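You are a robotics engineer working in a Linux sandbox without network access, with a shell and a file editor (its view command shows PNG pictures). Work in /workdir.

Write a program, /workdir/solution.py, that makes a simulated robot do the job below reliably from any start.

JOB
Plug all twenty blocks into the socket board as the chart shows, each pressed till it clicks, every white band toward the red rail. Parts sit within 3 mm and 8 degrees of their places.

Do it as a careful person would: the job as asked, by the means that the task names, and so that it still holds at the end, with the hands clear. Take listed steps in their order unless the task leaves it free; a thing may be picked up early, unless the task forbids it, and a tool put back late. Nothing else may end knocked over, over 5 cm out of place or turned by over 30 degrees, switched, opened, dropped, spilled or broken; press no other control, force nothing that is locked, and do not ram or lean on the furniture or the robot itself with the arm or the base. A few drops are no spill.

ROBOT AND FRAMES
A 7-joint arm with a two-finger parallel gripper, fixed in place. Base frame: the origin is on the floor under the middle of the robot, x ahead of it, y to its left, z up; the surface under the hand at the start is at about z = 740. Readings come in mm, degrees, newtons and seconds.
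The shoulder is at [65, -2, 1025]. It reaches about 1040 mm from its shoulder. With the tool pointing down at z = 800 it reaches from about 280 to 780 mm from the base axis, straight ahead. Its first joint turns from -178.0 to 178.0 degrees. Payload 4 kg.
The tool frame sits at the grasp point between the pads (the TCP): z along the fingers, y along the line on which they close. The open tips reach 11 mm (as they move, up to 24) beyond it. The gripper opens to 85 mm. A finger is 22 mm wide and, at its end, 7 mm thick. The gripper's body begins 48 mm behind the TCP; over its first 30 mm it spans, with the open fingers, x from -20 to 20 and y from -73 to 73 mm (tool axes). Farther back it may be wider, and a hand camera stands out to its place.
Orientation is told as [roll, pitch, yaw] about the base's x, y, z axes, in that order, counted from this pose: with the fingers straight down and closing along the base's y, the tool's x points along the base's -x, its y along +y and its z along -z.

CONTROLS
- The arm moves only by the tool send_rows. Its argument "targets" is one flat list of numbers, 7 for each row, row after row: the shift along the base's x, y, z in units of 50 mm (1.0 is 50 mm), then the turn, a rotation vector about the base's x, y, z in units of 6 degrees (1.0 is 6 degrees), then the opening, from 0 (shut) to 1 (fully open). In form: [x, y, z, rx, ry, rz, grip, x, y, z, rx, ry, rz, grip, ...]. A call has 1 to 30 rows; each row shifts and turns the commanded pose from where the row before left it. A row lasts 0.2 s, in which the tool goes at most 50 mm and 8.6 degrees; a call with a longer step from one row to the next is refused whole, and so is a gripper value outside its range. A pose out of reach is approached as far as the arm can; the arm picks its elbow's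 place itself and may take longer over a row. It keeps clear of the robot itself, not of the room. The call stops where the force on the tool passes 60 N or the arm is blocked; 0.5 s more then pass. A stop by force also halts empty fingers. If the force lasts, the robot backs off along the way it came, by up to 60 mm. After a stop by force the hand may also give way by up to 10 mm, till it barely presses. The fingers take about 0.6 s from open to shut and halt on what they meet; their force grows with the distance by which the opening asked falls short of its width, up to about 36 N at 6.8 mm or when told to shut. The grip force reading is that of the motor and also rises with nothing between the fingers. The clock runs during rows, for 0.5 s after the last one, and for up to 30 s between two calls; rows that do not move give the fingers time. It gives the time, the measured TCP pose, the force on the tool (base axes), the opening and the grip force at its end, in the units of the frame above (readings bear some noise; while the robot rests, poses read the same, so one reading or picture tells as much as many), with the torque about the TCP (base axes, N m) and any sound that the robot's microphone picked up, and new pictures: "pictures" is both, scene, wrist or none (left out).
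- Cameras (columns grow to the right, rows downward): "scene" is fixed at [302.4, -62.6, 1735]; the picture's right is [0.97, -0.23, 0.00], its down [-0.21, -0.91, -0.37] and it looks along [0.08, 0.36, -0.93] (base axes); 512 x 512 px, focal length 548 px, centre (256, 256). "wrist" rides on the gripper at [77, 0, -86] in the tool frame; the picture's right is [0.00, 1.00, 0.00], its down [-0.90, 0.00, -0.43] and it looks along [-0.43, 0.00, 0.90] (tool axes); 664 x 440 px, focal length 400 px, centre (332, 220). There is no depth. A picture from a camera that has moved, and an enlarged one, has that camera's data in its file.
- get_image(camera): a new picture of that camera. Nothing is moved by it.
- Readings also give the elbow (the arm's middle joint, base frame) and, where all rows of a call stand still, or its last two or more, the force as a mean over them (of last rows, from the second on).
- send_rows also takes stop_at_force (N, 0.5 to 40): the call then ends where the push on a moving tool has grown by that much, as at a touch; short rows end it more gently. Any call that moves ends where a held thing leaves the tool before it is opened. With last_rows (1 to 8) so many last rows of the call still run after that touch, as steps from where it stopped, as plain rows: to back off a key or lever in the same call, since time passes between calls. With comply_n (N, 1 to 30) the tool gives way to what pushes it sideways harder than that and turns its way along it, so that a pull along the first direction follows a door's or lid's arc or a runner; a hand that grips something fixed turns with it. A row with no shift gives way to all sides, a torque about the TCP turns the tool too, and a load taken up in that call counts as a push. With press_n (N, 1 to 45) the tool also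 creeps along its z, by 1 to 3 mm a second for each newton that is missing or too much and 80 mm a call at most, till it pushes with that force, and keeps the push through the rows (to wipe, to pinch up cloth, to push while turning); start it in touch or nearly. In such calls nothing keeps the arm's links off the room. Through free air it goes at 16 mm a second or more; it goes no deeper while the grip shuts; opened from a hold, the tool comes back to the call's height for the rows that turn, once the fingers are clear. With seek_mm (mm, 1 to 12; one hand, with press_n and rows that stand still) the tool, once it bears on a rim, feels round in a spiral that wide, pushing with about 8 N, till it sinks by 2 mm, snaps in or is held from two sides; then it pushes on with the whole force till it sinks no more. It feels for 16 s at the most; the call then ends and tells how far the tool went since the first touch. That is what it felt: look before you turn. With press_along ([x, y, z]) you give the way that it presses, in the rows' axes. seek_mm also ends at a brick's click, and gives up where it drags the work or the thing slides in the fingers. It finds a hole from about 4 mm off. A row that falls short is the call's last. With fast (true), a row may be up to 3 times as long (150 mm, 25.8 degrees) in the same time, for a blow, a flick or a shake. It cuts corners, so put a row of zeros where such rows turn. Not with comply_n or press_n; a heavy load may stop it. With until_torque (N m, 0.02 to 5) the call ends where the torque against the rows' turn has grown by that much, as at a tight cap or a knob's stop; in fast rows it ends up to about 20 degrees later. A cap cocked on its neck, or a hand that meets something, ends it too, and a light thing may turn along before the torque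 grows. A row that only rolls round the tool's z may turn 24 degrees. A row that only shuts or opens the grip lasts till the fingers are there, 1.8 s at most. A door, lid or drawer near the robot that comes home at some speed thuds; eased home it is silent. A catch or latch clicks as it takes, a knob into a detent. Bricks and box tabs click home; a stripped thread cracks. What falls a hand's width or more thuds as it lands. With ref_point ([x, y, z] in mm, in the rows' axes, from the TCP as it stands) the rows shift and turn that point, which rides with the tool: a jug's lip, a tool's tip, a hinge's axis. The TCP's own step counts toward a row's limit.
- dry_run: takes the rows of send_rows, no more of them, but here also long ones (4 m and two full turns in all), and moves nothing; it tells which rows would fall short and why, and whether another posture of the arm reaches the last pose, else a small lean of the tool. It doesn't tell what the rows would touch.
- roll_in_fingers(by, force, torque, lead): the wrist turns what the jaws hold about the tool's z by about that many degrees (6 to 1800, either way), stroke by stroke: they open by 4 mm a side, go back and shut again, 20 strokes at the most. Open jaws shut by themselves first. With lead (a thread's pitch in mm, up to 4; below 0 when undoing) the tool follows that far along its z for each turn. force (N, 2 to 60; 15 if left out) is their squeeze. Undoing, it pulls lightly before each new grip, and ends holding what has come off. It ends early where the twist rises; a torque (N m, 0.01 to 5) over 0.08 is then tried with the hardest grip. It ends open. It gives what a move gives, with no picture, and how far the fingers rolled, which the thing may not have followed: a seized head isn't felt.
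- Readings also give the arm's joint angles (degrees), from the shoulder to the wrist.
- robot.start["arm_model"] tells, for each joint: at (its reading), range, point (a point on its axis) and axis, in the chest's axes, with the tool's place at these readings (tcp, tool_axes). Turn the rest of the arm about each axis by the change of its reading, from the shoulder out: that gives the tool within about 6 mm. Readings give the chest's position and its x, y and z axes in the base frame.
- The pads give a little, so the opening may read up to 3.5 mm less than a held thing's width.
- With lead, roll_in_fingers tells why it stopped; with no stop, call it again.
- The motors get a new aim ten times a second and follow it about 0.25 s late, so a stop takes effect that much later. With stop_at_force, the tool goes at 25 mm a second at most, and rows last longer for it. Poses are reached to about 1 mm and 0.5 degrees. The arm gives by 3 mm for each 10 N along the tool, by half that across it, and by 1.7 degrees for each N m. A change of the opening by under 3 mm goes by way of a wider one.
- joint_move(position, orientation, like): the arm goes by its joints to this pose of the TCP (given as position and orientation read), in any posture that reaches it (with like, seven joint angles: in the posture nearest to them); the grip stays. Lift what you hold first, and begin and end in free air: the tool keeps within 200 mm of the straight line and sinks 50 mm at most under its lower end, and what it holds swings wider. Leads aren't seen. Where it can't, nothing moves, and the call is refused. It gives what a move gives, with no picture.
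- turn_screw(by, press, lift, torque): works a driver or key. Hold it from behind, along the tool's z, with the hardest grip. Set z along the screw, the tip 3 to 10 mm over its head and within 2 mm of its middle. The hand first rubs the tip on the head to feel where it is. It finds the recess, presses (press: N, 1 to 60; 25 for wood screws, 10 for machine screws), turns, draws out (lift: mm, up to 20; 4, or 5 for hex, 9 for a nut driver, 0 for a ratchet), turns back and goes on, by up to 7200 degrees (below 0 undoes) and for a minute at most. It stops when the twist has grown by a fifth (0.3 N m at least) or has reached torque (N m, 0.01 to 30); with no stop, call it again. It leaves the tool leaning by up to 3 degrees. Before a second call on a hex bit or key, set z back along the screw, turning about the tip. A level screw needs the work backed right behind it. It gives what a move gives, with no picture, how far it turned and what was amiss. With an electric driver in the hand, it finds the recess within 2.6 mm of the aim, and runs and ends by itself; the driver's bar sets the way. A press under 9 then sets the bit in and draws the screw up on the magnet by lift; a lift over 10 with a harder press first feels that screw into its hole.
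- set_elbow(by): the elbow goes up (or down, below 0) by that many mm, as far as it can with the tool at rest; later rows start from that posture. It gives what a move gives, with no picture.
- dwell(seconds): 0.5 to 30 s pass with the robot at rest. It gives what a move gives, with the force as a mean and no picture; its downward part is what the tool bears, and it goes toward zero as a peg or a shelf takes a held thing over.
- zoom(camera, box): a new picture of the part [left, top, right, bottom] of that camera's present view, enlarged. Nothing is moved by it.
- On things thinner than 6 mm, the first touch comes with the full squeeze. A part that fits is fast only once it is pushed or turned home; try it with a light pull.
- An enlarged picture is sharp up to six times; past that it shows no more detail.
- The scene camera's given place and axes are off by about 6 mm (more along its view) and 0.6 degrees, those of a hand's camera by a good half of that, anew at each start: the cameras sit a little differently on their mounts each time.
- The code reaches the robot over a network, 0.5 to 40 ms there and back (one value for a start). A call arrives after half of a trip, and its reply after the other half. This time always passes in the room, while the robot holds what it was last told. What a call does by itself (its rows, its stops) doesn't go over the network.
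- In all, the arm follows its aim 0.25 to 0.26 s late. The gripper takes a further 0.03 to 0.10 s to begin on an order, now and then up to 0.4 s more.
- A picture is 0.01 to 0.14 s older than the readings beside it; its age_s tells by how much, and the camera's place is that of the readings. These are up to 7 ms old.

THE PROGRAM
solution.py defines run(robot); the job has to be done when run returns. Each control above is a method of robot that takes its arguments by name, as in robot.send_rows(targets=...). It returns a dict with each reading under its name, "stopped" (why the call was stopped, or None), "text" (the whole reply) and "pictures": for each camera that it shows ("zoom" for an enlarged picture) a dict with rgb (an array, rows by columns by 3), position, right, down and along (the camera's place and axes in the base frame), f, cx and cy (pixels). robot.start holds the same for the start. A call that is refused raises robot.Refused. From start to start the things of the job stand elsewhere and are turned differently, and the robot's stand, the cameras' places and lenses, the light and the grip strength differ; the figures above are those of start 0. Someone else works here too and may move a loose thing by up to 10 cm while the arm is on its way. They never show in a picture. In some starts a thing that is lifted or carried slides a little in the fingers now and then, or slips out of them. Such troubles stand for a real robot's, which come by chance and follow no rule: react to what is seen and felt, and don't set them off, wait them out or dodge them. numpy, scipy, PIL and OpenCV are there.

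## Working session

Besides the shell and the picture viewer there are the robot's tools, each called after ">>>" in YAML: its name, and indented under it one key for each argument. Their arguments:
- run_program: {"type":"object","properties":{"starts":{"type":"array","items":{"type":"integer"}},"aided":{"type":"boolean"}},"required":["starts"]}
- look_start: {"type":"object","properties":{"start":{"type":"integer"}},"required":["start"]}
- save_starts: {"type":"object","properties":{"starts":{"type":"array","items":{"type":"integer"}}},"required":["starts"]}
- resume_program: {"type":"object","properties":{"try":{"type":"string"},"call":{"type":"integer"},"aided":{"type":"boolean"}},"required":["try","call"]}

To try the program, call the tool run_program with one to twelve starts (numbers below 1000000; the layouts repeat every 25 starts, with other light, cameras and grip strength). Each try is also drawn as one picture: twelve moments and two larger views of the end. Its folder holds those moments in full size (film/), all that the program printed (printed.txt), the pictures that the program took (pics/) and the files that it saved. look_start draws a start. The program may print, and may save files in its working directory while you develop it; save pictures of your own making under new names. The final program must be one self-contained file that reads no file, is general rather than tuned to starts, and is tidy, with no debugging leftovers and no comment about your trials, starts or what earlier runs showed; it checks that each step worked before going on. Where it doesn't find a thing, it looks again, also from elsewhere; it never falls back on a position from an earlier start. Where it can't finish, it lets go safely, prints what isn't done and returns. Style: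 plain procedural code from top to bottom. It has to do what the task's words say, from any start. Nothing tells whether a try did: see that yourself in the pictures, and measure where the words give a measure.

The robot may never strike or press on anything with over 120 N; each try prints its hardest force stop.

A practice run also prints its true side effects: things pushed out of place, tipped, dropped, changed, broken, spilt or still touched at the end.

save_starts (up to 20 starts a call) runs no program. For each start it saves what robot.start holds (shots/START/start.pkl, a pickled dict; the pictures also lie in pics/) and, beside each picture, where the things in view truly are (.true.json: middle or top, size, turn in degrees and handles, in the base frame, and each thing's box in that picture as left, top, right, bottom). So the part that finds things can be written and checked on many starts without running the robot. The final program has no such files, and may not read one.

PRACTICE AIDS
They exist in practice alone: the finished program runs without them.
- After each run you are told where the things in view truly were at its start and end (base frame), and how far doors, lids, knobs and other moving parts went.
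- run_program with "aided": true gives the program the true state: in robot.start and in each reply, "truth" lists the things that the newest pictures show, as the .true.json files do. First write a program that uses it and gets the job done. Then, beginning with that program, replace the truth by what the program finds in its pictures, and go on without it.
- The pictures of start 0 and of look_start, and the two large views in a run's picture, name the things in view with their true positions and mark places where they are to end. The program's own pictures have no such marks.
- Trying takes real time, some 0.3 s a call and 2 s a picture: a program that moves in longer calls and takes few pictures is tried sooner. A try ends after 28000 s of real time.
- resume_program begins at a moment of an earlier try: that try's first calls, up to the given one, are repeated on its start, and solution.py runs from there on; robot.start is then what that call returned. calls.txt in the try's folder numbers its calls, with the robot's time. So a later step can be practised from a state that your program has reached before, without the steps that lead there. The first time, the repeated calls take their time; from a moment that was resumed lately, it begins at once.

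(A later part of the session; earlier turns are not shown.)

```bash
cd /workdir; cat src/p6_plan.py
```

```text
# ---------------------------------------------------------------- choosing a grip

STEEPEST = 66.0


@functools.cache
def square_grips():
    """Grips on two opposite faces of a block: the tool's pose in the block's frame, the width, the hold's cost."""
    tools, widths, costs = [], [], []
    for axis, asides in ((0, (0, -5, 5, -10, 10, -15, 15)), (1, (0, -3, 3, -6, 6)), (2, (-24, 24, -21, 21, -18, 18))):
        width, closing = 2 * BODY[axis], np.eye(3)[axis]
        face = grid(*[[0] if other == axis else np.arange(0.5 - half, half) for other, half in enumerate(BODY)])
        for side, angle in grid((1, -1), np.arange(0, 360, 7.5)):
            along = turn_about(axis, angle) @ np.eye(3)[2 if axis < 2 else 0]
            axes = np.array([np.cross(side * closing, along), side * closing, along]).T
            spots = face @ axes
            for aside, depth in grid(asides, (12, 9, 7, 5, 3.5, 2, 0.5, -1, -2.5)):
                touched = spots[(np.abs(spots[:, 0] - aside) < 11) & (spots[:, 2] < depth)]
                if len(touched) >= 45:
                    tools.append(pose(axes, axes @ (aside, 0, depth - tip_reach(width))))
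                    widths.append(width)
                    costs.append(220 / len(touched) + (length(touched.mean(0)) / 9) ** 2 + (0, 0.5, 3)[axis])
    return np.array(tools), np.array(widths), np.array(costs)


@functools.cache
def clear_grips(kind):
    """Which of the square grips keep off a kind's pins and part."""
    grips, widths, _ = square_grips()
    frames, halves = block_boxes(kind)
    clear = np.zeros(len(grips), bool)
    for width in np.unique(widths):
        clear[widths == width] = clearance(grips[widths == width], hand_boxes(width), (frames[1:], halves[1:]), 1.0) > 0.8
    return clear


def grip_options(block, askew):
    """Ways to take a block, as columns of a table.  Fingers that come in askew turn the block as they shut."""
    grips, widths, costs = (column[clear_grips(block["kind"])] for column in square_grips())
    tools, spans = block["pose"] @ grips, widths
    if askew:
        random = np.random.default_rng(0)
        rows = random.choice(np.nonzero((costs < 3) & (slant(tools) < 95))[0], 40000)
        grips, widths, costs = grips[rows], widths[rows], costs[rows]
        angles = np.sqrt(random.random(len(rows))) * np.where(widths < 20, 48, 15)
        twists = unit(np.cross(grips[:, :3, 1], random.normal(size=(len(rows), 3)))) * angles[:, None]
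        tools = pose(turn(twists)) @ grips
        spans = 4 * np.ceil(np.abs(tools[:, :3, 1]) @ BODY / 2)
        tools, costs = block["pose"] @ tools, costs + 3 + angles / np.where(widths < 20, 7, 3)
    closing = tools[:, :3, 1]
    ways = unit(UP - closing * closing[:, 2:])
    if askew:
        ways[::2] = -tools[::2, :3, 2]
    table = {"grip": grips, "width": widths, "tool": tools, "span": spans, "way": ways,
             "cost": costs + 0.6 * (slant(tools) / 45) ** 2}
    return rows_of(table, (slant(tools) < STEEPEST) & (np.abs(closing[:, 2]) < 0.75))


def rows_of(table, rows):
    return {name: column[rows] for name, column in table.items()}


def slant(tools):
    return np.degrees(np.arccos(np.clip(-tools[..., 2, 2], -1, 1)))


def squeeze_cost(gaps, least):
    """A cost that grows as a clearance shrinks, and is infinite below the least one."""
    return np.where(gaps < least, np.inf, 3 / np.maximum(gaps - least + 0.8, 0.1) ** 1.3)


def reach_cost(job, tools, ways):
    room = np.minimum(joint_room(job, tools), joint_room(job, shifted(tools, 60 * ways)))
    return np.where(room < 2, np.inf, 0.15 * np.maximum(14 - room, 0))


def repeat_cost(job, tools):
    """A cost for tool poses like those at which something has failed."""
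    costs = np.zeros(len(tools))
    for tried in job["tried"]:
        rows = length(tools[:, :3, 3] - tried[:3, 3]) < 25
        if rows.any():
            costs[rows] += 4 * np.exp(-(length(turn_between(tried, tools[rows])) / 20) ** 2)
    return costs


def near(solids, place, radius):
    close = point_gaps(np.asarray(place)[None], solids)[0] < radius
    return solids[0][close], solids[1][close]


def other_blocks(job, but, margin=0.0):
    return joined(boxes([]), *[block_boxes(block["kind"], block["pose"], margin)
                               for block in job["loose"] + job["plugged"] if block is not but])


def obstacles(job, place, but):
    """All that stands on the table round a place, but for one block."""
    return joined(near(joined(job["supports"], other_blocks(job, but)), place, 190), *job["tall"].values())


def path_gaps(tools, ways, body, solids):
    """The least clearance of a body that leaves each tool pose along a way."""
    gaps = clearance(tools, body, solids)
    for far in (10, 25, 42, 60):
        free = np.nonzero(gaps > 0)[0]
        gaps[free] = np.minimum(gaps[free], clearance(shifted(tools[free], far * ways[free]), body, solids))
    return gaps


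def pick_costs(job, block, options):
    """The cost of taking a block in ways of one width and span, and the opening to come with."""
    tools, ways, width, span = options["tool"], options["way"], options["width"][0], options["span"][0]
    solids = obstacles(job, block["pose"][:3, 3], block)
    costs, openings = np.full(len(tools), np.inf), np.zeros(len(tools))
    floor = clearance(tools, hand_boxes(span, width), TABLE)
    rows = np.nonzero(floor > 1.2)[0]
    for gap, extra in ((2.5, 2.0), (4.0, 0.7), (6.5, 0.0)):
        hand = hand_boxes(span + 2 * gap, width)
        gaps = path_gaps(tools[rows], ways[rows], hand, solids)
        cost = extra + squeeze_cost(gaps, 0.5) + 0.5 * squeeze_cost(floor[rows], 1.2)
        better = cost < costs[rows]
        costs[rows[better]], openings[rows[better]] = cost[better], span + 2 * gap
        rows = rows[gaps > 0.5]
    return options["cost"] + costs + repeat_cost(job, tools), openings


def put_costs(job, block, tools, width):
    """The cost of setting a block down with the tool at each pose, and the opening to let go with."""
    costs, openings = np.full(len(tools), np.inf), np.zeros(len(tools))
    solids = joined(obstacles(job, tools[0, :3, 3], block), TABLE)
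    base = reach_cost(job, tools, UP) + repeat_cost(job, tools) + (slant(tools) / 45) ** 2
    rows = np.nonzero(np.isfinite(base))[0]
    for gap, extra in ((2.0, 0.5), (3.5, 0.0)):
        gaps = path_gaps(tools[rows], np.tile(UP, (len(rows), 1)), hand_boxes(width + 2 * gap, width), solids)
        cost = base[rows] + extra + squeeze_cost(gaps, 0.5)
        better = cost < costs[rows]
        costs[rows[better]], openings[rows[better]] = cost[better], width + 2 * gap
        rows = rows[gaps > 0.5]
    return costs, openings


def cell_pose(cell, flip=0):
    return pose(turn_about(2, flip), CELLS[cell] + BODY[2] * UP)


def upright(block):
    return block[2, 2] > 0.95


def destinations(job, block):
    """Where a block may go next, as (cost, cell or None, pose): its cell, else a rack, upright or on its side."""
    kind, taken = block["kind"], [other["cell"] for other in job["plugged"]]
    places = [(3 * job["refused"].count(cell), cell, cell_pose(cell, flip))
              for cell in range(len(CELLS)) if job["wanted"][cell] == kind and cell not in taken
              for flip in ((0,) if KINDS[kind][4] else (0, 180))]
    again = 2 * job["parked"].count(kind)
    for rack, along in itertools.product(job["racks"], (0, -60, 60, -120, 120)):
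        places += [(4.5 + again + drop, None, rack @ pose(turn_about(2, flip), (slot, along, RACK_TOP + BODY[2] + drop)))
                   for slot in RACK_SLOTS for flip in (0, 180) for drop in (0, 5)]
        places += [(11 + again, None, rack @ pose(turn_about(2, yaw) @ turn_about(1, roll), (0, along, RACK_TOP + BODY[0])))
                   for yaw in (0, 180) for roll in (90, -90)]
    others = joined(*job["tall"].values(), other_blocks(job, block))
    gaps = clearance(np.array([place[2] for place in places]), block_boxes(kind), others, 40.0)
    return sorted([(cost + (cell is None) * (40 - gap) / 12, cell, goal)
                   for (cost, cell, goal), gap in zip(places, gaps) if gap > (3 if cell is not None else 12)],
                  key=lambda place: place[0])


def best_put(job, block, places, grips, width, costs, limit=np.inf):
    """Of grips with costs so far, the one and the place that cost least in all, if below a limit."""
    best = None
    for extra, cell, goal in places:
        slants = slant(goal @ grips)
        least = costs + extra + (slants / 45) ** 2 + 0.3
        rows = np.nonzero((slants < STEEPEST) & (least < limit))[0]
        rows = rows[np.argsort(least[rows])[:200]]
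        if len(rows):
            totals, openings = put_costs(job, block, goal @ grips[rows], width)
            totals += costs[rows] + extra
            if totals.min() < limit:
                limit, row = totals.min(), rows[totals.argmin()]
                best = {"cost": limit, "row": row, "width": width, "cell": cell, "goal": goal,
                        "release": openings[totals.argmin()]}
    return best


def plan_move(job, block):
    """The cheapest way to take a block and set it down at one of its destinations."""
    lifted = raised(block["pose"], np.array([5.0, 12.0, 22.0]))
    buried = clearance(lifted, block_boxes(block["kind"]), other_blocks(job, block, -1.0)).min() < 0
    places, best = destinations(job, block), {"cost": np.inf, "pick": np.inf}
    for askew in (False, True):
        if askew and best["pick"] < 8:
            break
        table = grip_options(block, askew)
        table["cost"] += 5 * buried + reach_cost(job, table["tool"], table["way"])
        slants = slant(table["grip"])
        least = table["cost"] + np.where(slants < STEEPEST, (slants / 45) ** 2, 11) + 0.5
        for batch in np.split(np.argsort(least), [300, 2500]):
            sizes = np.c_[table["width"][batch], table["span"][batch]]
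            for size in np.unique(sizes, axis=0):
                options = rows_of(table, batch[(sizes == size).all(1) & (least[batch] < best["cost"])])
                if len(options["cost"]):
                    picks, openings = pick_costs(job, block, options)
                    put = best_put(job, block, places, options["grip"], size[0], picks, best["cost"])
                    if put:
                        best = rows_of(dict(options, pick=picks, opening=openings), put["row"]) | put
    return best


def next_block(job):
    """The block to move next, with its plan: toppled ones first, while the board leaves room for a leaning hand."""
    stale = [block for block in job["loose"] if "plan" in block]
    while job["loose"]:
        for block in job["loose"]:
            if "plan" not in block:
                block["plan"] = plan_move(job, block)
        block = min(job["loose"], key=lambda block: block["plan"]["pick"] + 0.3 * block["plan"]["cost"]
                    + 7 * upright(block["pose"]))
        possible = np.isfinite(block["plan"]["cost"])
        redo = [other for other in stale if other is block or not possible][:1]
        if not redo:
            return block if possible else None
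        del redo[0]["plan"]
        stale = [other for other in stale if other is not redo[0]]
    return None


def forget(job, block):
    """Take a block off the list of loose ones; its neighbours may now be easier to take."""
    job["loose"] = [other for other in job["loose"] if other is not block]
    for other in job["loose"]:
        if "plan" in other and other["plan"]["pick"] > 3 and length(other["pose"][:3, 3] - block["pose"][:3, 3]) < 120:
            del other["plan"]
```

```bash
cd /workdir; cat src/p8_work.py
```

```text
# ---------------------------------------------------------------- taking and plugging a block

HELD_VIEW = [200, 180, 464, 400]


def hover_over(job, tool, way):
    """The pose back along a way from which the hand and its load pass over all blocks."""
    lowest = clearance(tool, hand_and_load(job), TABLE, 100.0)[0]
    return shifted(tool, way * max((TRAVEL_HEIGHT - lowest) / way[2], 35))


def feel_to(job, goal, step=5.0, force=5.0):
    """Move slowly, stopping at a touch; tell whether nothing was met."""
    go_straight(job, goal, step, stop_at_force=force)
    return not job["stopped"]


def settle(job, goal, within):
    """Correct the tool's pose till it is close to a goal."""
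    for _ in range(4):
        off = miss(job, goal)
        if off < within or not feel_to(job, line_between(job["tool"], goal, 10)[6 if off < 1.5 else 9], 2.0):
            break
    return miss(job, goal) < 2 * within


def ease_off(job):
    """Give way till the hand barely presses."""
    for _ in range(2):
        if length(job["force"]) > 4:
            send(job, [np.r_[unit(job["force"]) * min(length(job["force"]) / 2.5, 8), 0, 0, 0]])


def let_go(job, opening, way):
    """Open the hand and draw it back."""
    ease_off(job)
    set_opening(job, opening)
    job["load"] = []
    go_straight(job, hover_over(job, job["tool"], way), 12.0)


def hold(job, block, grip):
    job["load"] = [block_boxes(block["kind"], inverse(grip))]
    return grip


def cross_lines(kind, axis):
    """A block's edges and band borders along one of its axes: their middles and the faces beside them."""
    signs = np.insert(grid((-1, 1), (-1, 1)), axis, 0, 1)
    points = signs * (BODY - BEVEL)
    if KINDS[kind][4] and axis != 1:
        sides = signs[signs[:, 1] > 0] * (1, 0, 1)
        return np.vstack([points, sides * BODY + (0, BAND_START, 0)]), np.vstack([signs, sides])
    return points, signs


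def edge_profile(view, width):
    """For each direction in the plane between the pads, how much of an edge runs there from pad to pad."""
    angles = np.arange(5.0, 65.0, 0.04)
    eye = placed(inverse(view["tool"]), view["camera"][None, :3, 3])[0]
    ways = np.c_[-np.sin(np.radians(angles)), 0 * angles, np.cos(np.radians(angles))]
    points = eye * (1, 0, 1) + 130 * ways[:, None] + np.linspace(-0.45, 0.45, 24)[:, None] * (0, width, 0)
    colours = sample(view["rgb"].astype(np.float32), project(view, placed(view["tool"], points.reshape(-1, 3))))
    colours = np.log(colours.reshape(len(angles), 6, 4, 3).mean(2) + 15)
    rise = 5 * gaussian_filter(colours, (2, 0, 0), order=(1, 0, 0))
    slope = length(rise) + length(rise - rise.mean(2, keepdims=True))
    peaks = (slope == maximum_filter(slope, (7, 1))) * slope ** 2 / (slope ** 2 + 0.07 ** 2)
    spread = np.exp(-(np.arange(-12, 13) / 5.5) ** 2)
    return angles, np.max([np.roll(peaks, shift - 12, 0) * part for shift, part in enumerate(spread)], 0).mean(1)


def seen_grip(job, block, view, grip, trust):
    """How the fingers hold a block, from a view of it; None if it doesn't show.

    The trust is in the grip known so far: how little (mm) the block may have shifted sideways and downward.
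    """
    kind, tool = block["kind"], view["tool"]
    axis = np.abs(grip[:3, 1]).argmax()
    points, signs = cross_lines(kind, axis)
    angles, profile = edge_profile(view, 2 * BODY[axis])
    held, eye = inverse(grip), placed(inverse(tool), view["camera"][None, :3, 3])[0]
    along = unit((held[:3, 3] - eye) * (1, 0, 1))
    shifts = grid(np.arange(-14, 14.1, 0.2), np.arange(-12, 12.1, 0.75)) @ [np.cross(along, (0, 1, 0)), along]
    moved = shifts @ tool[:3, :3].T
    doubt = (0.25 * np.log1p((length(moved[:, :2]) / trust[0]) ** 2)
             + 0.25 * np.log1p((moved[:, 2] / np.where(moved[:, 2] < 0, trust[1], min(trust))) ** 2))
    best = (-np.inf, 0.0, held)
    for angle in 3 * np.sinh(np.arange(-3.6, 3.7, 0.1)):
        turned = pose(turn_about(1, angle) @ held[:3, :3], held[:3, 3])
        local_eye = placed(inverse(turned), eye[None])[0]
        facing = np.where(signs == 0, -1, (signs * local_eye - BODY) / length(local_eye))
        weights = np.clip(facing.max(1) / 0.2, 0, 1)
        ways = placed(turned, points) + shifts[:, None] - eye
        shown = np.interp(np.degrees(np.arctan2(-ways[..., 0], ways[..., 2])), angles, profile) @ weights
        scores = shown - 0.5 * weights.sum() - doubt - 0.25 * np.log1p((angle / (2 * trust[0])) ** 2)
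        if scores.max() > best[0]:
            best = (scores.max(), shown[scores.argmax()] / weights.sum(), shifted(turned, shifts[scores.argmax()]))
    view["clear"][3:-3, 3:-3] = 255
    skew = (1.0 if axis == 0 else 3.0) * trust[0]
    found, share = fit_edges([view], tool @ best[2], part_box(kind), boxes([]), (1.5, 1.0, 0.6),
                             leeway(tool @ best[2], tool, (0.15, 1, 0.15, skew, 0.3, skew)))
    return inverse(found) @ tool if best[1] > 0.45 and share > 0.35 else None


def take(job, block):
    """Check that a block is still there, grip it and lift it; return the grip, or None with the hand empty."""
    plan = block["plan"]
    way, relative = plan["way"], inverse(block["pose"]) @ plan["tool"]
    set_opening(job, plan["opening"])
    if not travel(job, hover_over(job, plan["tool"], way)):
        return None
    spreads = (3, 3, 0.1, 0.2, 0.2, 6) if np.abs(block["pose"][2, :3]).max() > 0.9999 else (2, 2, 0.7, 2, 2, 3)
    found = refit(job, block, [send(job, [np.zeros(6)], pictures="wrist")], spreads)
    if found is None:
        return None
    block["pose"], goal = found, found @ relative
    goal = raised(goal, max(1.2 - clearance(goal, hand_boxes(plan["width"]), TABLE)[0], 0))
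    before = shifted(goal, 18 * way)
    if feel_to(job, before) and settle(job, before, 0.9):
        feel_to(job, goal, 3.0, 4.0)
    if miss(job, goal) < 3.5:
        ease_off(job)
        settle(job, goal, 1.0)
        grip = plan["grip"] @ inverse(goal) @ job["tool"]
        grip[:3, 3] -= grip[:3, 1] * (grip[:3, 1] @ grip[:3, 3])
        set_opening(job, 0)
        if plan["width"] - 5 < job["width"] < plan["span"] + 4:
            hold(job, block, grip)
            view = go_straight(job, hover_over(job, job["tool"], way), 10.0, picture=True)
            if not load_lost(job):
                seen = seen_grip(job, block, view, grip, (0.7 if plan["span"] == plan["width"] else 3, 3))
                return hold(job, block, grip if seen is None else seen)
    let_go(job, plan["opening"], way)
    return None


def push_in(job, goal, seek):
    """Push a held block's pins down to a tool pose; tell how far it stays above it."""
    if seek:
        feel_to(job, raised(job["tool"], -7), 1.0, 3.0)
        down = (-job["bench"][:3, 2]).tolist()
        send(job, [np.zeros(6)] * 2, press_n=12, seek_mm=4, press_along=down)
    else:
        feel_to(job, raised(job["tool"], goal[2, 3] - 3 - job["tool"][2, 3]), 2.0, 7.0)
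    return job["tool"][2, 3] - goal[2, 3]


def set_down(job, block, grip, place):
    """Line a held block up over a place and lower it; return the grip and how that ended."""
    goal, plug = place["goal"], place["cell"] is not None
    height, trust = 4 + PIN_LENGTH * upright(goal), (0.7, 3)
    if not feel_to(job, raised(goal @ grip, height + 2)):
        return grip, "blocked"
    for attempt in range(3):
        view = take_reading(job, job["robot"].zoom(camera="wrist", box=HELD_VIEW))
        seen = None if load_lost(job) else seen_grip(job, block, view, grip, trust)
        if seen is not None:
            grip = hold(job, block, seen)
        if load_lost(job) or np.isinf(put_costs(job, block, (goal @ grip)[None], place["width"])[0][0]):
            return grip, "blocked"
        settle(job, raised(goal @ grip, height), 0.7)
        job["heard"] = ""
        if not upright(goal):
            feel_to(job, raised(job["tool"], -height - 3), 1.5, 2.5)
            return grip, "done"
        left = push_in(job, goal @ grip, attempt > 0)
        if plug and left < 9 and "snap" not in job["heard"]:
            send(job, [np.zeros(6)] * 5, press_n=20, press_along=(-job["bench"][:3, 2]).tolist())
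            left = job["tool"][2, 3] - (goal @ grip)[2, 3]
        if "snap" in job["heard"] if plug else left < 5:
            return grip, "done"
        if abs(left - PIN_LENGTH) < 6:
            grip, trust = inverse(raised(job["tool"] @ inverse(grip), PIN_LENGTH - left)) @ job["tool"], (3, 0.7)
        ease_off(job)
        go_straight(job, raised(job["tool"], (goal @ grip)[2, 3] + height + 2 - job["tool"][2, 3]), 5.0)
        if left < 2:
            return grip, "refused"
    return grip, "blocked"


def deliver(job, block, grip):
    """Carry a held block to the best place for it and leave it there; tell whether that worked."""
    for attempt in range(5):
        place = best_put(job, block, destinations(job, block), grip[None], round(job["width"]), np.zeros(1))
        if place is None:
            break
        tool, outcome = place["goal"] @ grip, "blocked"
        if travel(job, hover_over(job, tool, UP)):
            grip, outcome = set_down(job, block, grip, place)
        if load_lost(job):
            return False
        if outcome == "done":
            if place["cell"] is None:
                spot = np.r_[(job["tool"] @ inverse(grip))[:2, 3], RACK_TOP + np.abs(place["goal"][2, :3]) @ BODY]
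                job["loose"].append({"kind": block["kind"], "pose": pose(place["goal"][:3, :3], spot)})
                job["parked"].append(block["kind"])
            else:
                job["plugged"].append({"kind": block["kind"], "pose": place["goal"], "cell": place["cell"]})
            let_go(job, place["release"], UP)
            return True
        job["tried"].append(tool)
        job["refused"] += [place["cell"]] * (outcome == "refused")
        go_straight(job, hover_over(job, job["tool"], UP), 10.0)
    lay_down(job, block, grip)
    return False


def lay_down(job, block, grip):
    """Lay a held block on a free spot just as it is held."""
    spots = grid(np.arange(-280, 281, 20), np.arange(-140, 141, 20), [0])
    axes = camera_over(job, 0, 0, 0, 0, 0)[:3, :3]
    tools = pose(axes, spots)
    tools = raised(tools, 100 - clearance(raised(tools, 100), hand_and_load(job), TABLE, 200.0))
    tools = np.concatenate([tools, raised(tools, RACK_TOP)])
    room = clearance(tools, hand_and_load(job), joined(other_blocks(job, block), *job["tall"].values()), 40.0)
    under = clearance(raised(tools, 1.0), hand_and_load(job), job["supports"], 20.0)
    on_table = np.arange(len(tools)) < len(spots)
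    on_rack = point_gaps(tools[:, :3, 3] * (1, 1, 0), job["fixed"]["racks"]).min(1) < 1
    scores = np.where(on_table, np.minimum(room, 2 * under), np.where(on_rack & (under > 0), room - 10, -np.inf))
    for tool in tools[np.argsort(0.02 * length(tools[:, :2, 3]) - scores)[:6]]:
        if travel(job, hover_over(job, tool, UP)) or load_lost(job):
            break
    feel_to(job, raised(job["tool"], -job["tool"][2, 3]), 3.0, 3.0)
    let_go(job, job["width"] + 12, UP)


def move_block(job, block):
    """Take a block to its cell or to a rack; where that fails, look where the blocks now are."""
    plan, start = block["plan"], block["pose"][:3, 3]
    grip = take(job, block)
    forget(job, block)
    if grip is None:
        job["tried"].append(plan["tool"])
        look_again(job, start, 115)
    elif not deliver(job, block, grip):
        job["load"], place = [], job["tool"][:3, 3]
        go_straight(job, hover_over(job, job["tool"], UP), 12.0)
        look_again(job, place, 115)


def run(robot):
    job = new_job(robot)
    unfound = learn_bench(job)
    if unfound:
        print(f"Not done: {unfound} was not found, so no block is plugged in.")
        return
    moves = 0
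    for height in (270, 350, 230, None):
        while moves < 70 and (block := next_block(job)):
            move_block(job, block)
            moves += 1
        check_board(job)
        if len(job["plugged"]) == len(CELLS) or height is None:
            break
        if missing_kinds(job):
            search_bench(job, survey(job, height))
    travel(job, job["home"])
    left = missing_kinds(job) + [block["kind"] for block in job["loose"]]
    if left:
        print("Not done: these blocks are not plugged in: " + ", ".join(left))
```

```bash
cd /workdir; cat src/p2_bench.py src/p7_look.py src/p5_room.py
```

```text
# ---------------------------------------------------------------- the board and the camera's mount

BOARD_TOP = 20.0
CELLS = grid(np.arange(-2, 3) * 42.0, np.arange(1.5, -2, -1) * 50.0, [BOARD_TOP])
SOCKETS = (CELLS[:, None] + [(0, 9.5, 0), (0, -9.5, 0)]).reshape(-1, 3)


def rough_board(view, height):
    """The best match (score, pose) for a green board with a red and a blue rail."""
    step = 7.0
    xs, ys = np.arange(0, 950, step), np.arange(-900, 900, step)
    red, green, blue = np.moveaxis(np.log(view["rgb"] + np.float32(8)), 2, 0)
    shares = np.clip([(red - np.maximum(green, blue) - 0.25) / 0.4,
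                      (blue - np.maximum(red + 0.2, green) - 0.1) / 0.25,
                      np.min([(green - red - 0.05) / 0.15, (0.9 - green + red) / 0.2, (green - blue + 0.1) / 0.1], 0)], 0, 1)
    blur = 0.45 * step * view["f"] / (view["camera"][2, 3] - height)
    maps = [top_view(view, cv2.GaussianBlur(share, (0, 0), blur), xs, ys, height) for share in shares]
    size = (len(ys), len(xs))
    spectra = [np.fft.rfft2(image) for image in maps]
    across, along = np.meshgrid(np.fft.fftfreq(size[1], 1 / size[1]) * step, np.fft.fftfreq(size[0], 1 / size[0]) * step)
    best = (0.0, None)
    for yaw in range(-180, 180, 5):
        x, y = np.moveaxis(np.dstack([across, along]) @ turn_about(2, yaw)[:2, :2], 2, 0)
        parts = (np.abs(x) < 100) & np.array([np.abs(y - 104) < 6, np.abs(y + 104) < 6, np.abs(y) < 96])
        fills = [np.fft.irfft2(spectrum * np.conj(np.fft.rfft2(part / part.sum())), size)
                 for spectrum, part in zip(spectra, parts)]
        score = np.cbrt(np.prod(np.maximum(fills, 0), 0)) * np.clip(1.3 - 2 * np.abs(fills[0] - fills[1]), 0.3, 1)
        row, column = np.unravel_index(score.argmax(), size)
        if score[row, column] > best[0]:
            best = (score[row, column], pose(turn_about(2, yaw), (xs[column], ys[row], height - BOARD_TOP)))
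    return best


def ring_map(view, reach):
    """How much each place of the board's plane looks like a socket's ring, at 0.5 mm a pixel."""
    places = np.arange(-reach, reach + 0.1, 0.5)
    image = top_view(view, view["rgb"][..., 2].astype(np.float32), places, places, BOARD_TOP)
    radius = length(grid(np.arange(-10, 11), np.arange(-10, 11)) * 0.5).reshape(21, 21)
    ring = np.clip(np.minimum(radius - 2.5, 4.4 - radius) + 0.5, 0, 1).astype(np.float32)
    match = np.pad(cv2.matchTemplate(image, ring, cv2.TM_CCOEFF_NORMED), 10)
    return match * (cv2.blur(image ** 2, (21, 21)) - cv2.blur(image, (21, 21)) ** 2 > 60)


def centre_on_sockets(job, view):
    """Shift and turn the bench frame till the socket grid lies on the rings of a view."""
    reach = 170
    match = cv2.dilate(ring_map(view, reach), np.ones((7, 7), np.uint8))
    moves = grid(np.arange(-45, 46, 2), np.arange(-45, 46, 2), np.arange(-8, 8.1, 1))
    tries = pose(turn_about(2, moves[:, 2]), moves * (1, 1, 0))
    scores = sum(sample(match, (placed(tries, part)[..., :2] + reach) * 2).sum(1) for part in np.split(SOCKETS, 5))
    job["bench"] = job["bench"] @ tries[scores.argmax()]
    view["camera"] = inverse(tries[scores.argmax()]) @ view["camera"]
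    return scores.max() / len(SOCKETS)


def socket_pixels(view, slack):
    """Which sockets a view shows, and at which pixels."""
    reach = 120
    match, half = ring_map(view, reach), int(2 * slack)
    found, points = [], []
    for index, socket in enumerate(SOCKETS):
        corner = np.round((socket[:2] + reach) * 2).astype(int) - half
        window = match[corner[1]:corner[1] + 2 * half + 1, corner[0]:corner[0] + 2 * half + 1]
        row, column = np.unravel_index(window.argmax(), window.shape)
        if window[row, column] > 0.6 and 0 < min(row, column) and max(row, column) < 2 * half:
            lines = np.array([window[row, column - 1:column + 2], window[row - 1:row + 2, column]])
            peak = (lines[:, 0] - lines[:, 2]) / (2 * (lines[:, 0] - 2 * lines[:, 1] + lines[:, 2]) - 1e-9)
            found.append(index)
            points.append((*((corner + (column, row) + peak) / 2 - reach), BOARD_TOP))
    return found, project(view, np.reshape(points, (-1, 3)))


def calibrate(job, views, slack):
    """Fit the bench frame and the camera's mount to the sockets in the views; tell the error in pixels."""
    seen = [(view, *socket_pixels(view, slack)) for view in views]
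    seen = [entry for entry in seen if len(entry[1]) >= 8]
    if not seen:
        return np.inf
    start = np.r_[job["mount_error"][:3, 3], turn_between(np.eye(4), job["mount_error"]), 0, 0, 0, 0]

    def frames(values):
        return pose(turn(values[3:6]), values[:3]), job["bench"] @ pose(turn_about(2, values[9]), values[6:9])

    def errors(values):
        mount, bench = frames(values)
        misses = [project(dict(view, camera=inverse(bench) @ view["given"] @ mount), SOCKETS[found]) - pixels
                  for view, found, pixels in seen]
        return np.r_[np.concatenate(misses).ravel(), values[:3] / 12, values[3:6] / 1.2]

    fit = least_squares(errors, start, loss="soft_l1", f_scale=0.4)
    job["mount_error"], bench = frames(fit.x)
    change, job["bench"] = inverse(bench) @ job["bench"], bench
    job["tool"] = change @ job["tool"]
    for view in views:
        view["camera"], view["tool"] = inverse(bench) @ view["given"] @ job["mount_error"], change @ view["tool"]
        view["clear"] = clear_of_fingers(view)
    return np.median(np.abs(fit.fun))


def bearing_of(job, place):
    """The direction in which a place lies, seen from the robot."""
    x, y = np.asarray(place[:2]) - inverse(job["bench"])[:2, 3]
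    return np.degrees(np.arctan2(y, x))


def camera_over(job, x, y, height, yaw=0.0, pitch=CAMERA_PITCH):
    """The tool pose that holds the camera at a place, at the hand's far side; at full pitch it looks straight down."""
    axes = turn_about(2, bearing_of(job, (x, y)) + 180 + yaw) @ TOOL_DOWN @ turn_about(1, pitch)
    return pose(axes, np.array([x, y, height]) - axes @ CAMERA_PLACE)


def picture_from(job, tools):
    """A view from the first of the tool poses that can be reached."""
    for tool in tools:
        if travel(job, tool):
            return send(job, [np.zeros(6)], pictures="wrist")
    return None


def find_board(job):
    """Find the board, look at it from several sides, and return those views once the fit is good."""
    robot, table = job["robot"], 740.0
    for bearing in (None, 0, 70, -35, 35):
        job["bench"], job["mount_error"], job["tall"] = pose(origin=(0, 0, table)), np.eye(4), {}
        job["home"] = camera_over(job, 470, 0, 420)
        wrist = look(job)
        if bearing is not None:
            wrist = picture_from(job, [pose(turn_about(2, bearing)) @ job["home"]]) or wrist
        scene = new_view(robot.get_image(camera="scene")["pictures"]["scene"])
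        scene["camera"] = inverse(job["bench"]) @ scene["given"]
        score, board = max((rough_board(view, BOARD_TOP) for view in (scene, wrist)), key=lambda match: match[0])
        if score < 0.25:
            continue
        job["bench"], job["tool"] = job["bench"] @ board, inverse(board) @ job["tool"]
        job["home"] = camera_over(job, 0, 0, 370)
        job["tall"] = {"beyond": boxes([(-400, 900, 230, 700, 0, 280)])}
        views = [picture_from(job, [job["home"]])]
        if views[0] is None:
            continue
        before = job["bench"]
        if centre_on_sockets(job, views[0]) < 0.45:
            continue
        job["tool"] = views[0]["tool"] = inverse(job["bench"]) @ before @ job["tool"]
        calibrate(job, views, 4)
        for x, y, height, yaw, pitch in ((-70, 10, 230, -70, 8), (-40, 0, 240, -70, 32),
                                         (40, 0, 240, 70, 32), (70, 10, 230, 70, 8)):
            view = picture_from(job, [camera_over(job, x, y, height + more, yaw, pitch) for more in (0, 50)])
            if view is not None:
                views.append(view)
                calibrate(job, views, 9)
        if len(views) >= 4 and calibrate(job, views, 3) < 0.5:
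            return views
    return None


def new_job(robot):
    job = {"robot": robot, "arm": arm_measures(robot.start), "bench": np.eye(4), "mount_error": np.eye(4),
           "read_error": np.zeros(3), "heard": "", "opening": FULLY_OPEN, "load": [], "tall": {}, "loose": [],
           "plugged": [], "tried": [], "refused": [], "parked": []}
    take_reading(job, robot.start)
    return job


# ---------------------------------------------------------------- looking round

BENCH_CORNERS = np.array([(-380.0, -250.0, 9.0), (480.0, 330.0, 39.0)])


def chart_views(job, height):
    views = [picture_from(job, [camera_over(job, x, y, height + more, (90 - bearing_of(job, (x, y))) * square, pitch)
                                for square in (1, 0.5) for y, more, pitch in ((30, 0, 65), (70, 30, 58), (100, 60, 50))])
             for x in (100, 0, -100)]
    return [view for view in views if view is not None]


def survey(job, height):
    """Views of the whole bench."""
    set_opening(job, FULLY_OPEN)
    across = (-270, -110, 50, 210, 360)
    rows = ((-170, across, 25), (-70, across[::-1], -5), (-20, across, 25), (130, across[::-1], 25),
            (240, (-300, -190, 230, 340), 25))
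    views = [picture_from(job, [camera_over(job, x, y + aside, height + 40 * (y > 200), 0, pitch + more)
                                for aside in (0, -40, 40, -80, -120) for more in (0, -12, 12, -25)])
             for y, xs, pitch in rows for x in xs]
    return [view for view in views if view is not None]


def aimed_at(job, place, distance, side, pitch, yaw):
    """The tool pose from which the camera sees a place above the fingers, from the left (-1), middle or right (1)."""
    tool = camera_over(job, *place[:2], 0, yaw, pitch) @ pose(turn_about(0, 10 * side))
    camera = tool @ MOUNT
    return shifted(tool, place - distance * camera[:3, :3] @ unit(np.array([-0.3 * side, -0.2, 1])) - camera[:3, 3])


def views_round(job, place, distance):
    """Views of a place from four sides, as far as the arm gets there."""
    set_opening(job, FULLY_OPEN)
    solids, views = joined(boxes([(-2000, 2000, -2000, 2000, -50, TRAVEL_HEIGHT - 15)]), *job["tall"].values()), []
    for side, pitch in ((-1, 14), (0, 34), (1, 14), (0, -4)):
        tools = np.array([aimed_at(job, place, distance + far, side * part, pitch + more, 0)
                          for part in (1, 0.4) for more in (0, 12, -12, 24) for far in (0, 50, 110)])
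        tools = tools[(clearance(tools, hand_boxes(FULLY_OPEN), solids, 20.0) > 14) & (joint_room(job, tools) > 4)]
        views.append(picture_from(job, tools[:9:3]))
    return [view for view in views if view is not None]


def missing_kinds(job):
    kinds = list(job["wanted"])
    for block in job["loose"] + job["plugged"]:
        kinds.remove(block["kind"])
    return kinds


def refit(job, block, views, spreads):
    """The pose at which the views show a block close to where it was, or None if they don't."""
    kind, before = block["kind"], block["pose"]
    solids = near(joined(job["supports"], other_blocks(job, block)), before[:3, 3], 100)
    patches = [patch_round(job, view, kind, before[:3, 3]) for view in views]
    moves = grid(np.arange(-8, 9), np.arange(-8, 9), [0], [0], [0], (-8, -4, 0, 4, 8))
    guesses = nudged(before, moves @ leeway(before, np.eye(4), np.ones(6)))
    guess = guesses[(match_scores(patches, kind, guesses, 1.0).sum(0) - 0.02 * length(moves)).argmax()]
    found, share = fit_edges(views, guess, part_box(kind), solids, (1.6, 1.2, 0.8), leeway(guess, np.eye(4), spreads))
    paint, edges = match_scores(patches, kind, found[None], 1.0)[:, 0]
    same = length(found[:3, 3] - before[:3, 3]) < 5 and length(turn_between(before, found)) < 10
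    shows = share > 0.38 and paint > -0.05 and share + paint + edges > 1.0 or share + edges > SHARP_OUTLINE
    return found if same and shows else None


def take_stock(job, views, corners):
    """Bring the list of loose blocks between two corners up to date."""
    for block in job["loose"]:
        place = block["pose"][:3, 3]
        showing = views_of(job, views, place)
        if len(showing) >= 2 and (corners[0, :2] < place[:2]).all() and (place[:2] < corners[1, :2]).all():
            found = refit(job, block, showing, (3, 3, 3, 10, 10, 10))
            if found is None:
                forget(job, block)
            else:
                block["pose"] = levelled(found)
    if missing_kinds(job):
        job["loose"] += find_blocks(job, views, missing_kinds(job), job["loose"] + job["plugged"], *corners)


def corners_round(place, reach):
    return np.c_[place[:2] + [[-reach], [reach]], (9, 59)]


def look_again(job, place, reach):
    """Look for blocks within some reach of a place."""
    take_stock(job, views_round(job, np.r_[place[:2], 20.0], 190 + reach), corners_round(place, reach))


def search_bench(job, views):
    """Find the blocks in the views, and take a closer look at those that have toppled or show poorly."""
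    known = list(job["loose"])
    take_stock(job, views, BENCH_CORNERS)
    for block in [block for block in job["loose"] if not any(block is other for other in known)]:
        if block["score"] < 1.5 or not upright(block["pose"]):
            place = block["pose"][:3, 3]
            forget(job, block)
            take_stock(job, views_round(job, place, 200) + views_of(job, views, place), corners_round(place, 25))


def learn_bench(job):
    """Find the board, the chart, the racks and the blocks; tell what could not be found, if anything."""
    board_views = find_board(job)
    if board_views is None:
        return "the board"
    job["tall"] = {"back of the bench": boxes([(-260, 310, 170, 260, 0, 60), (-260, 310, 200, 330, 0, 160),
                                               (-260, 310, 260, 500, 0, 280), (295, 900, 80, 260, 0, 140),
                                               (370, 900, 260, 500, 0, 300)])}
    views = board_views
    for height in (330, 380):
        charts = chart_views(job, height + 90)
        views = views + survey(job, height)
        calibrate(job, views + charts, 3)
        balance_colours(job, board_views + charts)
        chart, score = find_chart(job, charts) if charts else (None, 0.0)
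        job["wanted"] = read_chart(job, charts, chart) if score > 0.6 else None
        if job["wanted"]:
            racks = [rack for rack, score in (find_rack(views, side) for side in (-1, 1)) if score > 0.4]
            panel, score = find_solar_panel(job, views)
            furnish(job, chart, racks, panel if score > 0.5 else None)
            learn_grounds(job, views)
            search_bench(job, views + charts)
            return None
    return "the chart"


def check_board(job):
    """Look at the board, and count as loose again any block that doesn't sit in its cell the right way round."""
    views = views_round(job, np.array([0.0, 0.0, BOARD_TOP]), 290)
    for block in job["plugged"]:
        kind, goal = block["kind"], block["pose"]
        showing = views_of(job, views, goal[:3, 3])
        if len(showing) < 2:
            continue
        found = refit(job, block, showing, (2, 2, 3, 5, 5, 5))
        patches = [patch_round(job, view, kind, goal[:3, 3]) for view in showing]
        right, wrong = match_scores(patches, kind, goal @ TWINS[[0, 4]], 1.0)[0]
        if found is None or length(found[:3, 3] - goal[:3, 3]) > 2.5 or KINDS[kind][4] and wrong > right + 0.05:
            job["plugged"] = [other for other in job["plugged"] if other is not block]
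    take_stock(job, views, corners_round(np.zeros(2), 130))


# ---------------------------------------------------------------- the chart, the racks and the solar kit

CHART_LEAN = pose(turn_about(0, 60))
CHART_ICONS = grid(np.arange(5) * 78.9 - 179.7, 235.4 - np.arange(4) * 60.0, [0])
RACK_TOP = 17.0
RACK_SLOTS = (-26.0, 26.0)
PANEL_LEAN = pose(turn_about(0, 30), (0, 0, 108))


def locate(views, images, marks, middle, ranges, steps):
    """The pose (shifted and turned on the table) at which marks (points, weight, channel) collect most of the images."""
    best, steps = np.array(middle, float), np.array(steps, float)
    moves = grid(*[np.arange(-reach, reach + 0.01, step) for reach, step in zip(ranges, steps)])
    for stage in range(4):
        tries = best + moves
        scores = np.zeros(len(tries))
        for part in np.array_split(np.arange(len(tries)), len(tries) // 4000 + 1):
            frames = pose(turn_about(2, tries[part, 2]), tries[part] * (1, 1, 0))
            for points, weight, channel in marks:
                total, count = 0.0, 0.0
                for view, image in zip(views, images):
                    pixels = project(view, placed(frames, points))
                    clear = sample(view["clear"], pixels) > 250
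                    total, count = total + sample(image[channel], pixels) * clear, count + clear
                scores[part] += weight * np.mean(total / np.maximum(count, 1), 1)
        best = tries[scores >= scores.max() - 0.01].mean(0)
        steps = steps / 2
        moves = grid(*[np.arange(-3, 4)] * 3) * steps
    return pose(turn_about(2, best[2]), best * (1, 1, 0)), scores.max()


def tints(job, view):
    """How red and how blue each pixel of a view is, from 0 to 1."""
    red, green, blue = np.moveaxis(np.log(view["rgb"] * job["gain"] + 8, dtype=np.float32), 2, 0)
    return [cv2.blur(np.clip(share, 0, 1), (3, 3))
            for share in ((red - np.maximum(green, blue) - 0.25) / 0.4, (blue - red - 0.15) / 0.15)]


def find_chart(job, views):
    """The pose of the chart's foot, from its red and its blue line, and how well they match."""
    marks = []
    for channel, height in enumerate((271.4, 20.3)):
        for xs, weight in ((np.linspace(-170, 170, 7), 0.3), ((-192, 192), 0.2), ((-204, 204), -0.2)):
            marks.append((placed(CHART_LEAN, grid(xs, [height], [0])), weight, channel))
    return locate(views, [tints(job, view) for view in views], marks, (0, 240, 0), (140, 100, 21), (14, 5, 1.5))


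def find_rack(views, side):
    """The pose of the rack on one side of the board, from its two dark slots, and how well they match."""
    views = [view for view in views if length(view["camera"][:2, 3] - (170 * side, 0)) < 230]
    greys = [np.log(view["rgb"][..., 0] + np.float32(8)) for view in views]
    images = [[cv2.blur(np.clip(cv2.morphologyEx(grey, cv2.MORPH_BLACKHAT, np.ones((17, 17))) / 0.6, 0, 1), (3, 3))]
              for grey in greys]
    marks = [(grid(RACK_SLOTS, np.linspace(-130, 130, 6), [RACK_TOP]), 0.7, 0),
             (grid(RACK_SLOTS, (-151, 151), [RACK_TOP]), 0.3, 0), (grid(RACK_SLOTS, (-159, 159), [RACK_TOP]), -0.3, 0),
             (grid((-31, -21, 21, 31), (-100, 0, 100), [RACK_TOP]), -0.5, 0)]
    return locate(views, images, marks, (180 * side, 0, 0), (36, 60, 6), (3, 12, 1.5))


def find_solar_panel(job, views):
    """The pose of the solar panel that stands on the bench, from its blue face, and how well that matches."""
    views = [view for view in views if abs(view["camera"][0, 3]) > 200]
    images = [[cv2.morphologyEx(tints(job, view)[1], cv2.MORPH_CLOSE, np.ones((7, 7)))] for view in views]
    rim = np.vstack([grid((-61, 61), (-30, -10, 10, 30), [0]), grid((-40, 0, 40), (-47, 47), [0])])
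    marks = [(placed(PANEL_LEAN, grid(np.linspace(-52, 52, 5), np.linspace(-37, 37, 4), [0])), 1.0, 0),
             (placed(PANEL_LEAN, rim), -0.6, 0)]
    return locate(views, images, marks, (350, 100, 0), (140, 160, 8), (7, 8, 8))


def read_chart(job, views, chart):
    """The kind of block that each cell of the board takes, by the colours of the chart's icons."""
    kinds = [kind for kind in KINDS for _ in range(KINDS[kind][0])]
    spots = np.vstack([grid(np.linspace(-9, 9, 5), (-22, -20), [0]), grid((-11.3, 11.3), (-14, -8, 0, 8), [0])])
    costs = []
    for icon in CHART_ICONS:
        colours = colours_at(views, placed(chart @ CHART_LEAN, icon + spots))
        if len(colours) < 6:
            return None
        bins = colour_bins(colours * job["gain"])
        costs.append([-np.log(job["paints"][KINDS[kind][1]][bins] + 1e-7).mean() for kind in kinds])
    return [kinds[index] for index in linear_sum_assignment(costs)[1]]


def furnish(job, chart, racks, panel):
    """Note the room that the found things take."""
    job["racks"] = racks
    job["tall"] = {"chart": joined(boxes([(-212, 212, -5, 309, -12, 1)], chart @ CHART_LEAN),
                                   boxes([(-212, 212, 5, 215, 0, 8), (-150, 150, 60, 200, 0, 100)], chart))}
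    if panel is not None:
        job["tall"]["solar kit"] = joined(
            boxes([(-61, 61, -46, 46, -6, 2)], panel @ PANEL_LEAN),
            boxes([(-52, 52, -52, 42, 0, 85), (52, 400, -52, 60, 0, 90), (20, 400, 85, 300, 0, 30)], panel),
            boxes([(25, 400, 0, 320, -40, 3)], panel @ pose(origin=(0, 85, 0)) @ CHART_LEAN))
    job["fixed"] = {"racks": joined(*[boxes([(-41, 41, -155, 155, 0, RACK_TOP)], rack) for rack in racks]),
                    "board": boxes([(-104.5, 104.5, -111, 111, 0, BOARD_TOP)]), "tall": joined(*job["tall"].values())}
    bars = [(x0, x1, -155, 155, -20, RACK_TOP) for x0, x1 in ((-41, -29), (-23, 23), (29, 41))]
    job["supports"] = joined(boxes([(-104.5, 104.5, -111, 111, -20, BOARD_TOP)]), *[boxes(bars, rack) for rack in racks])
```

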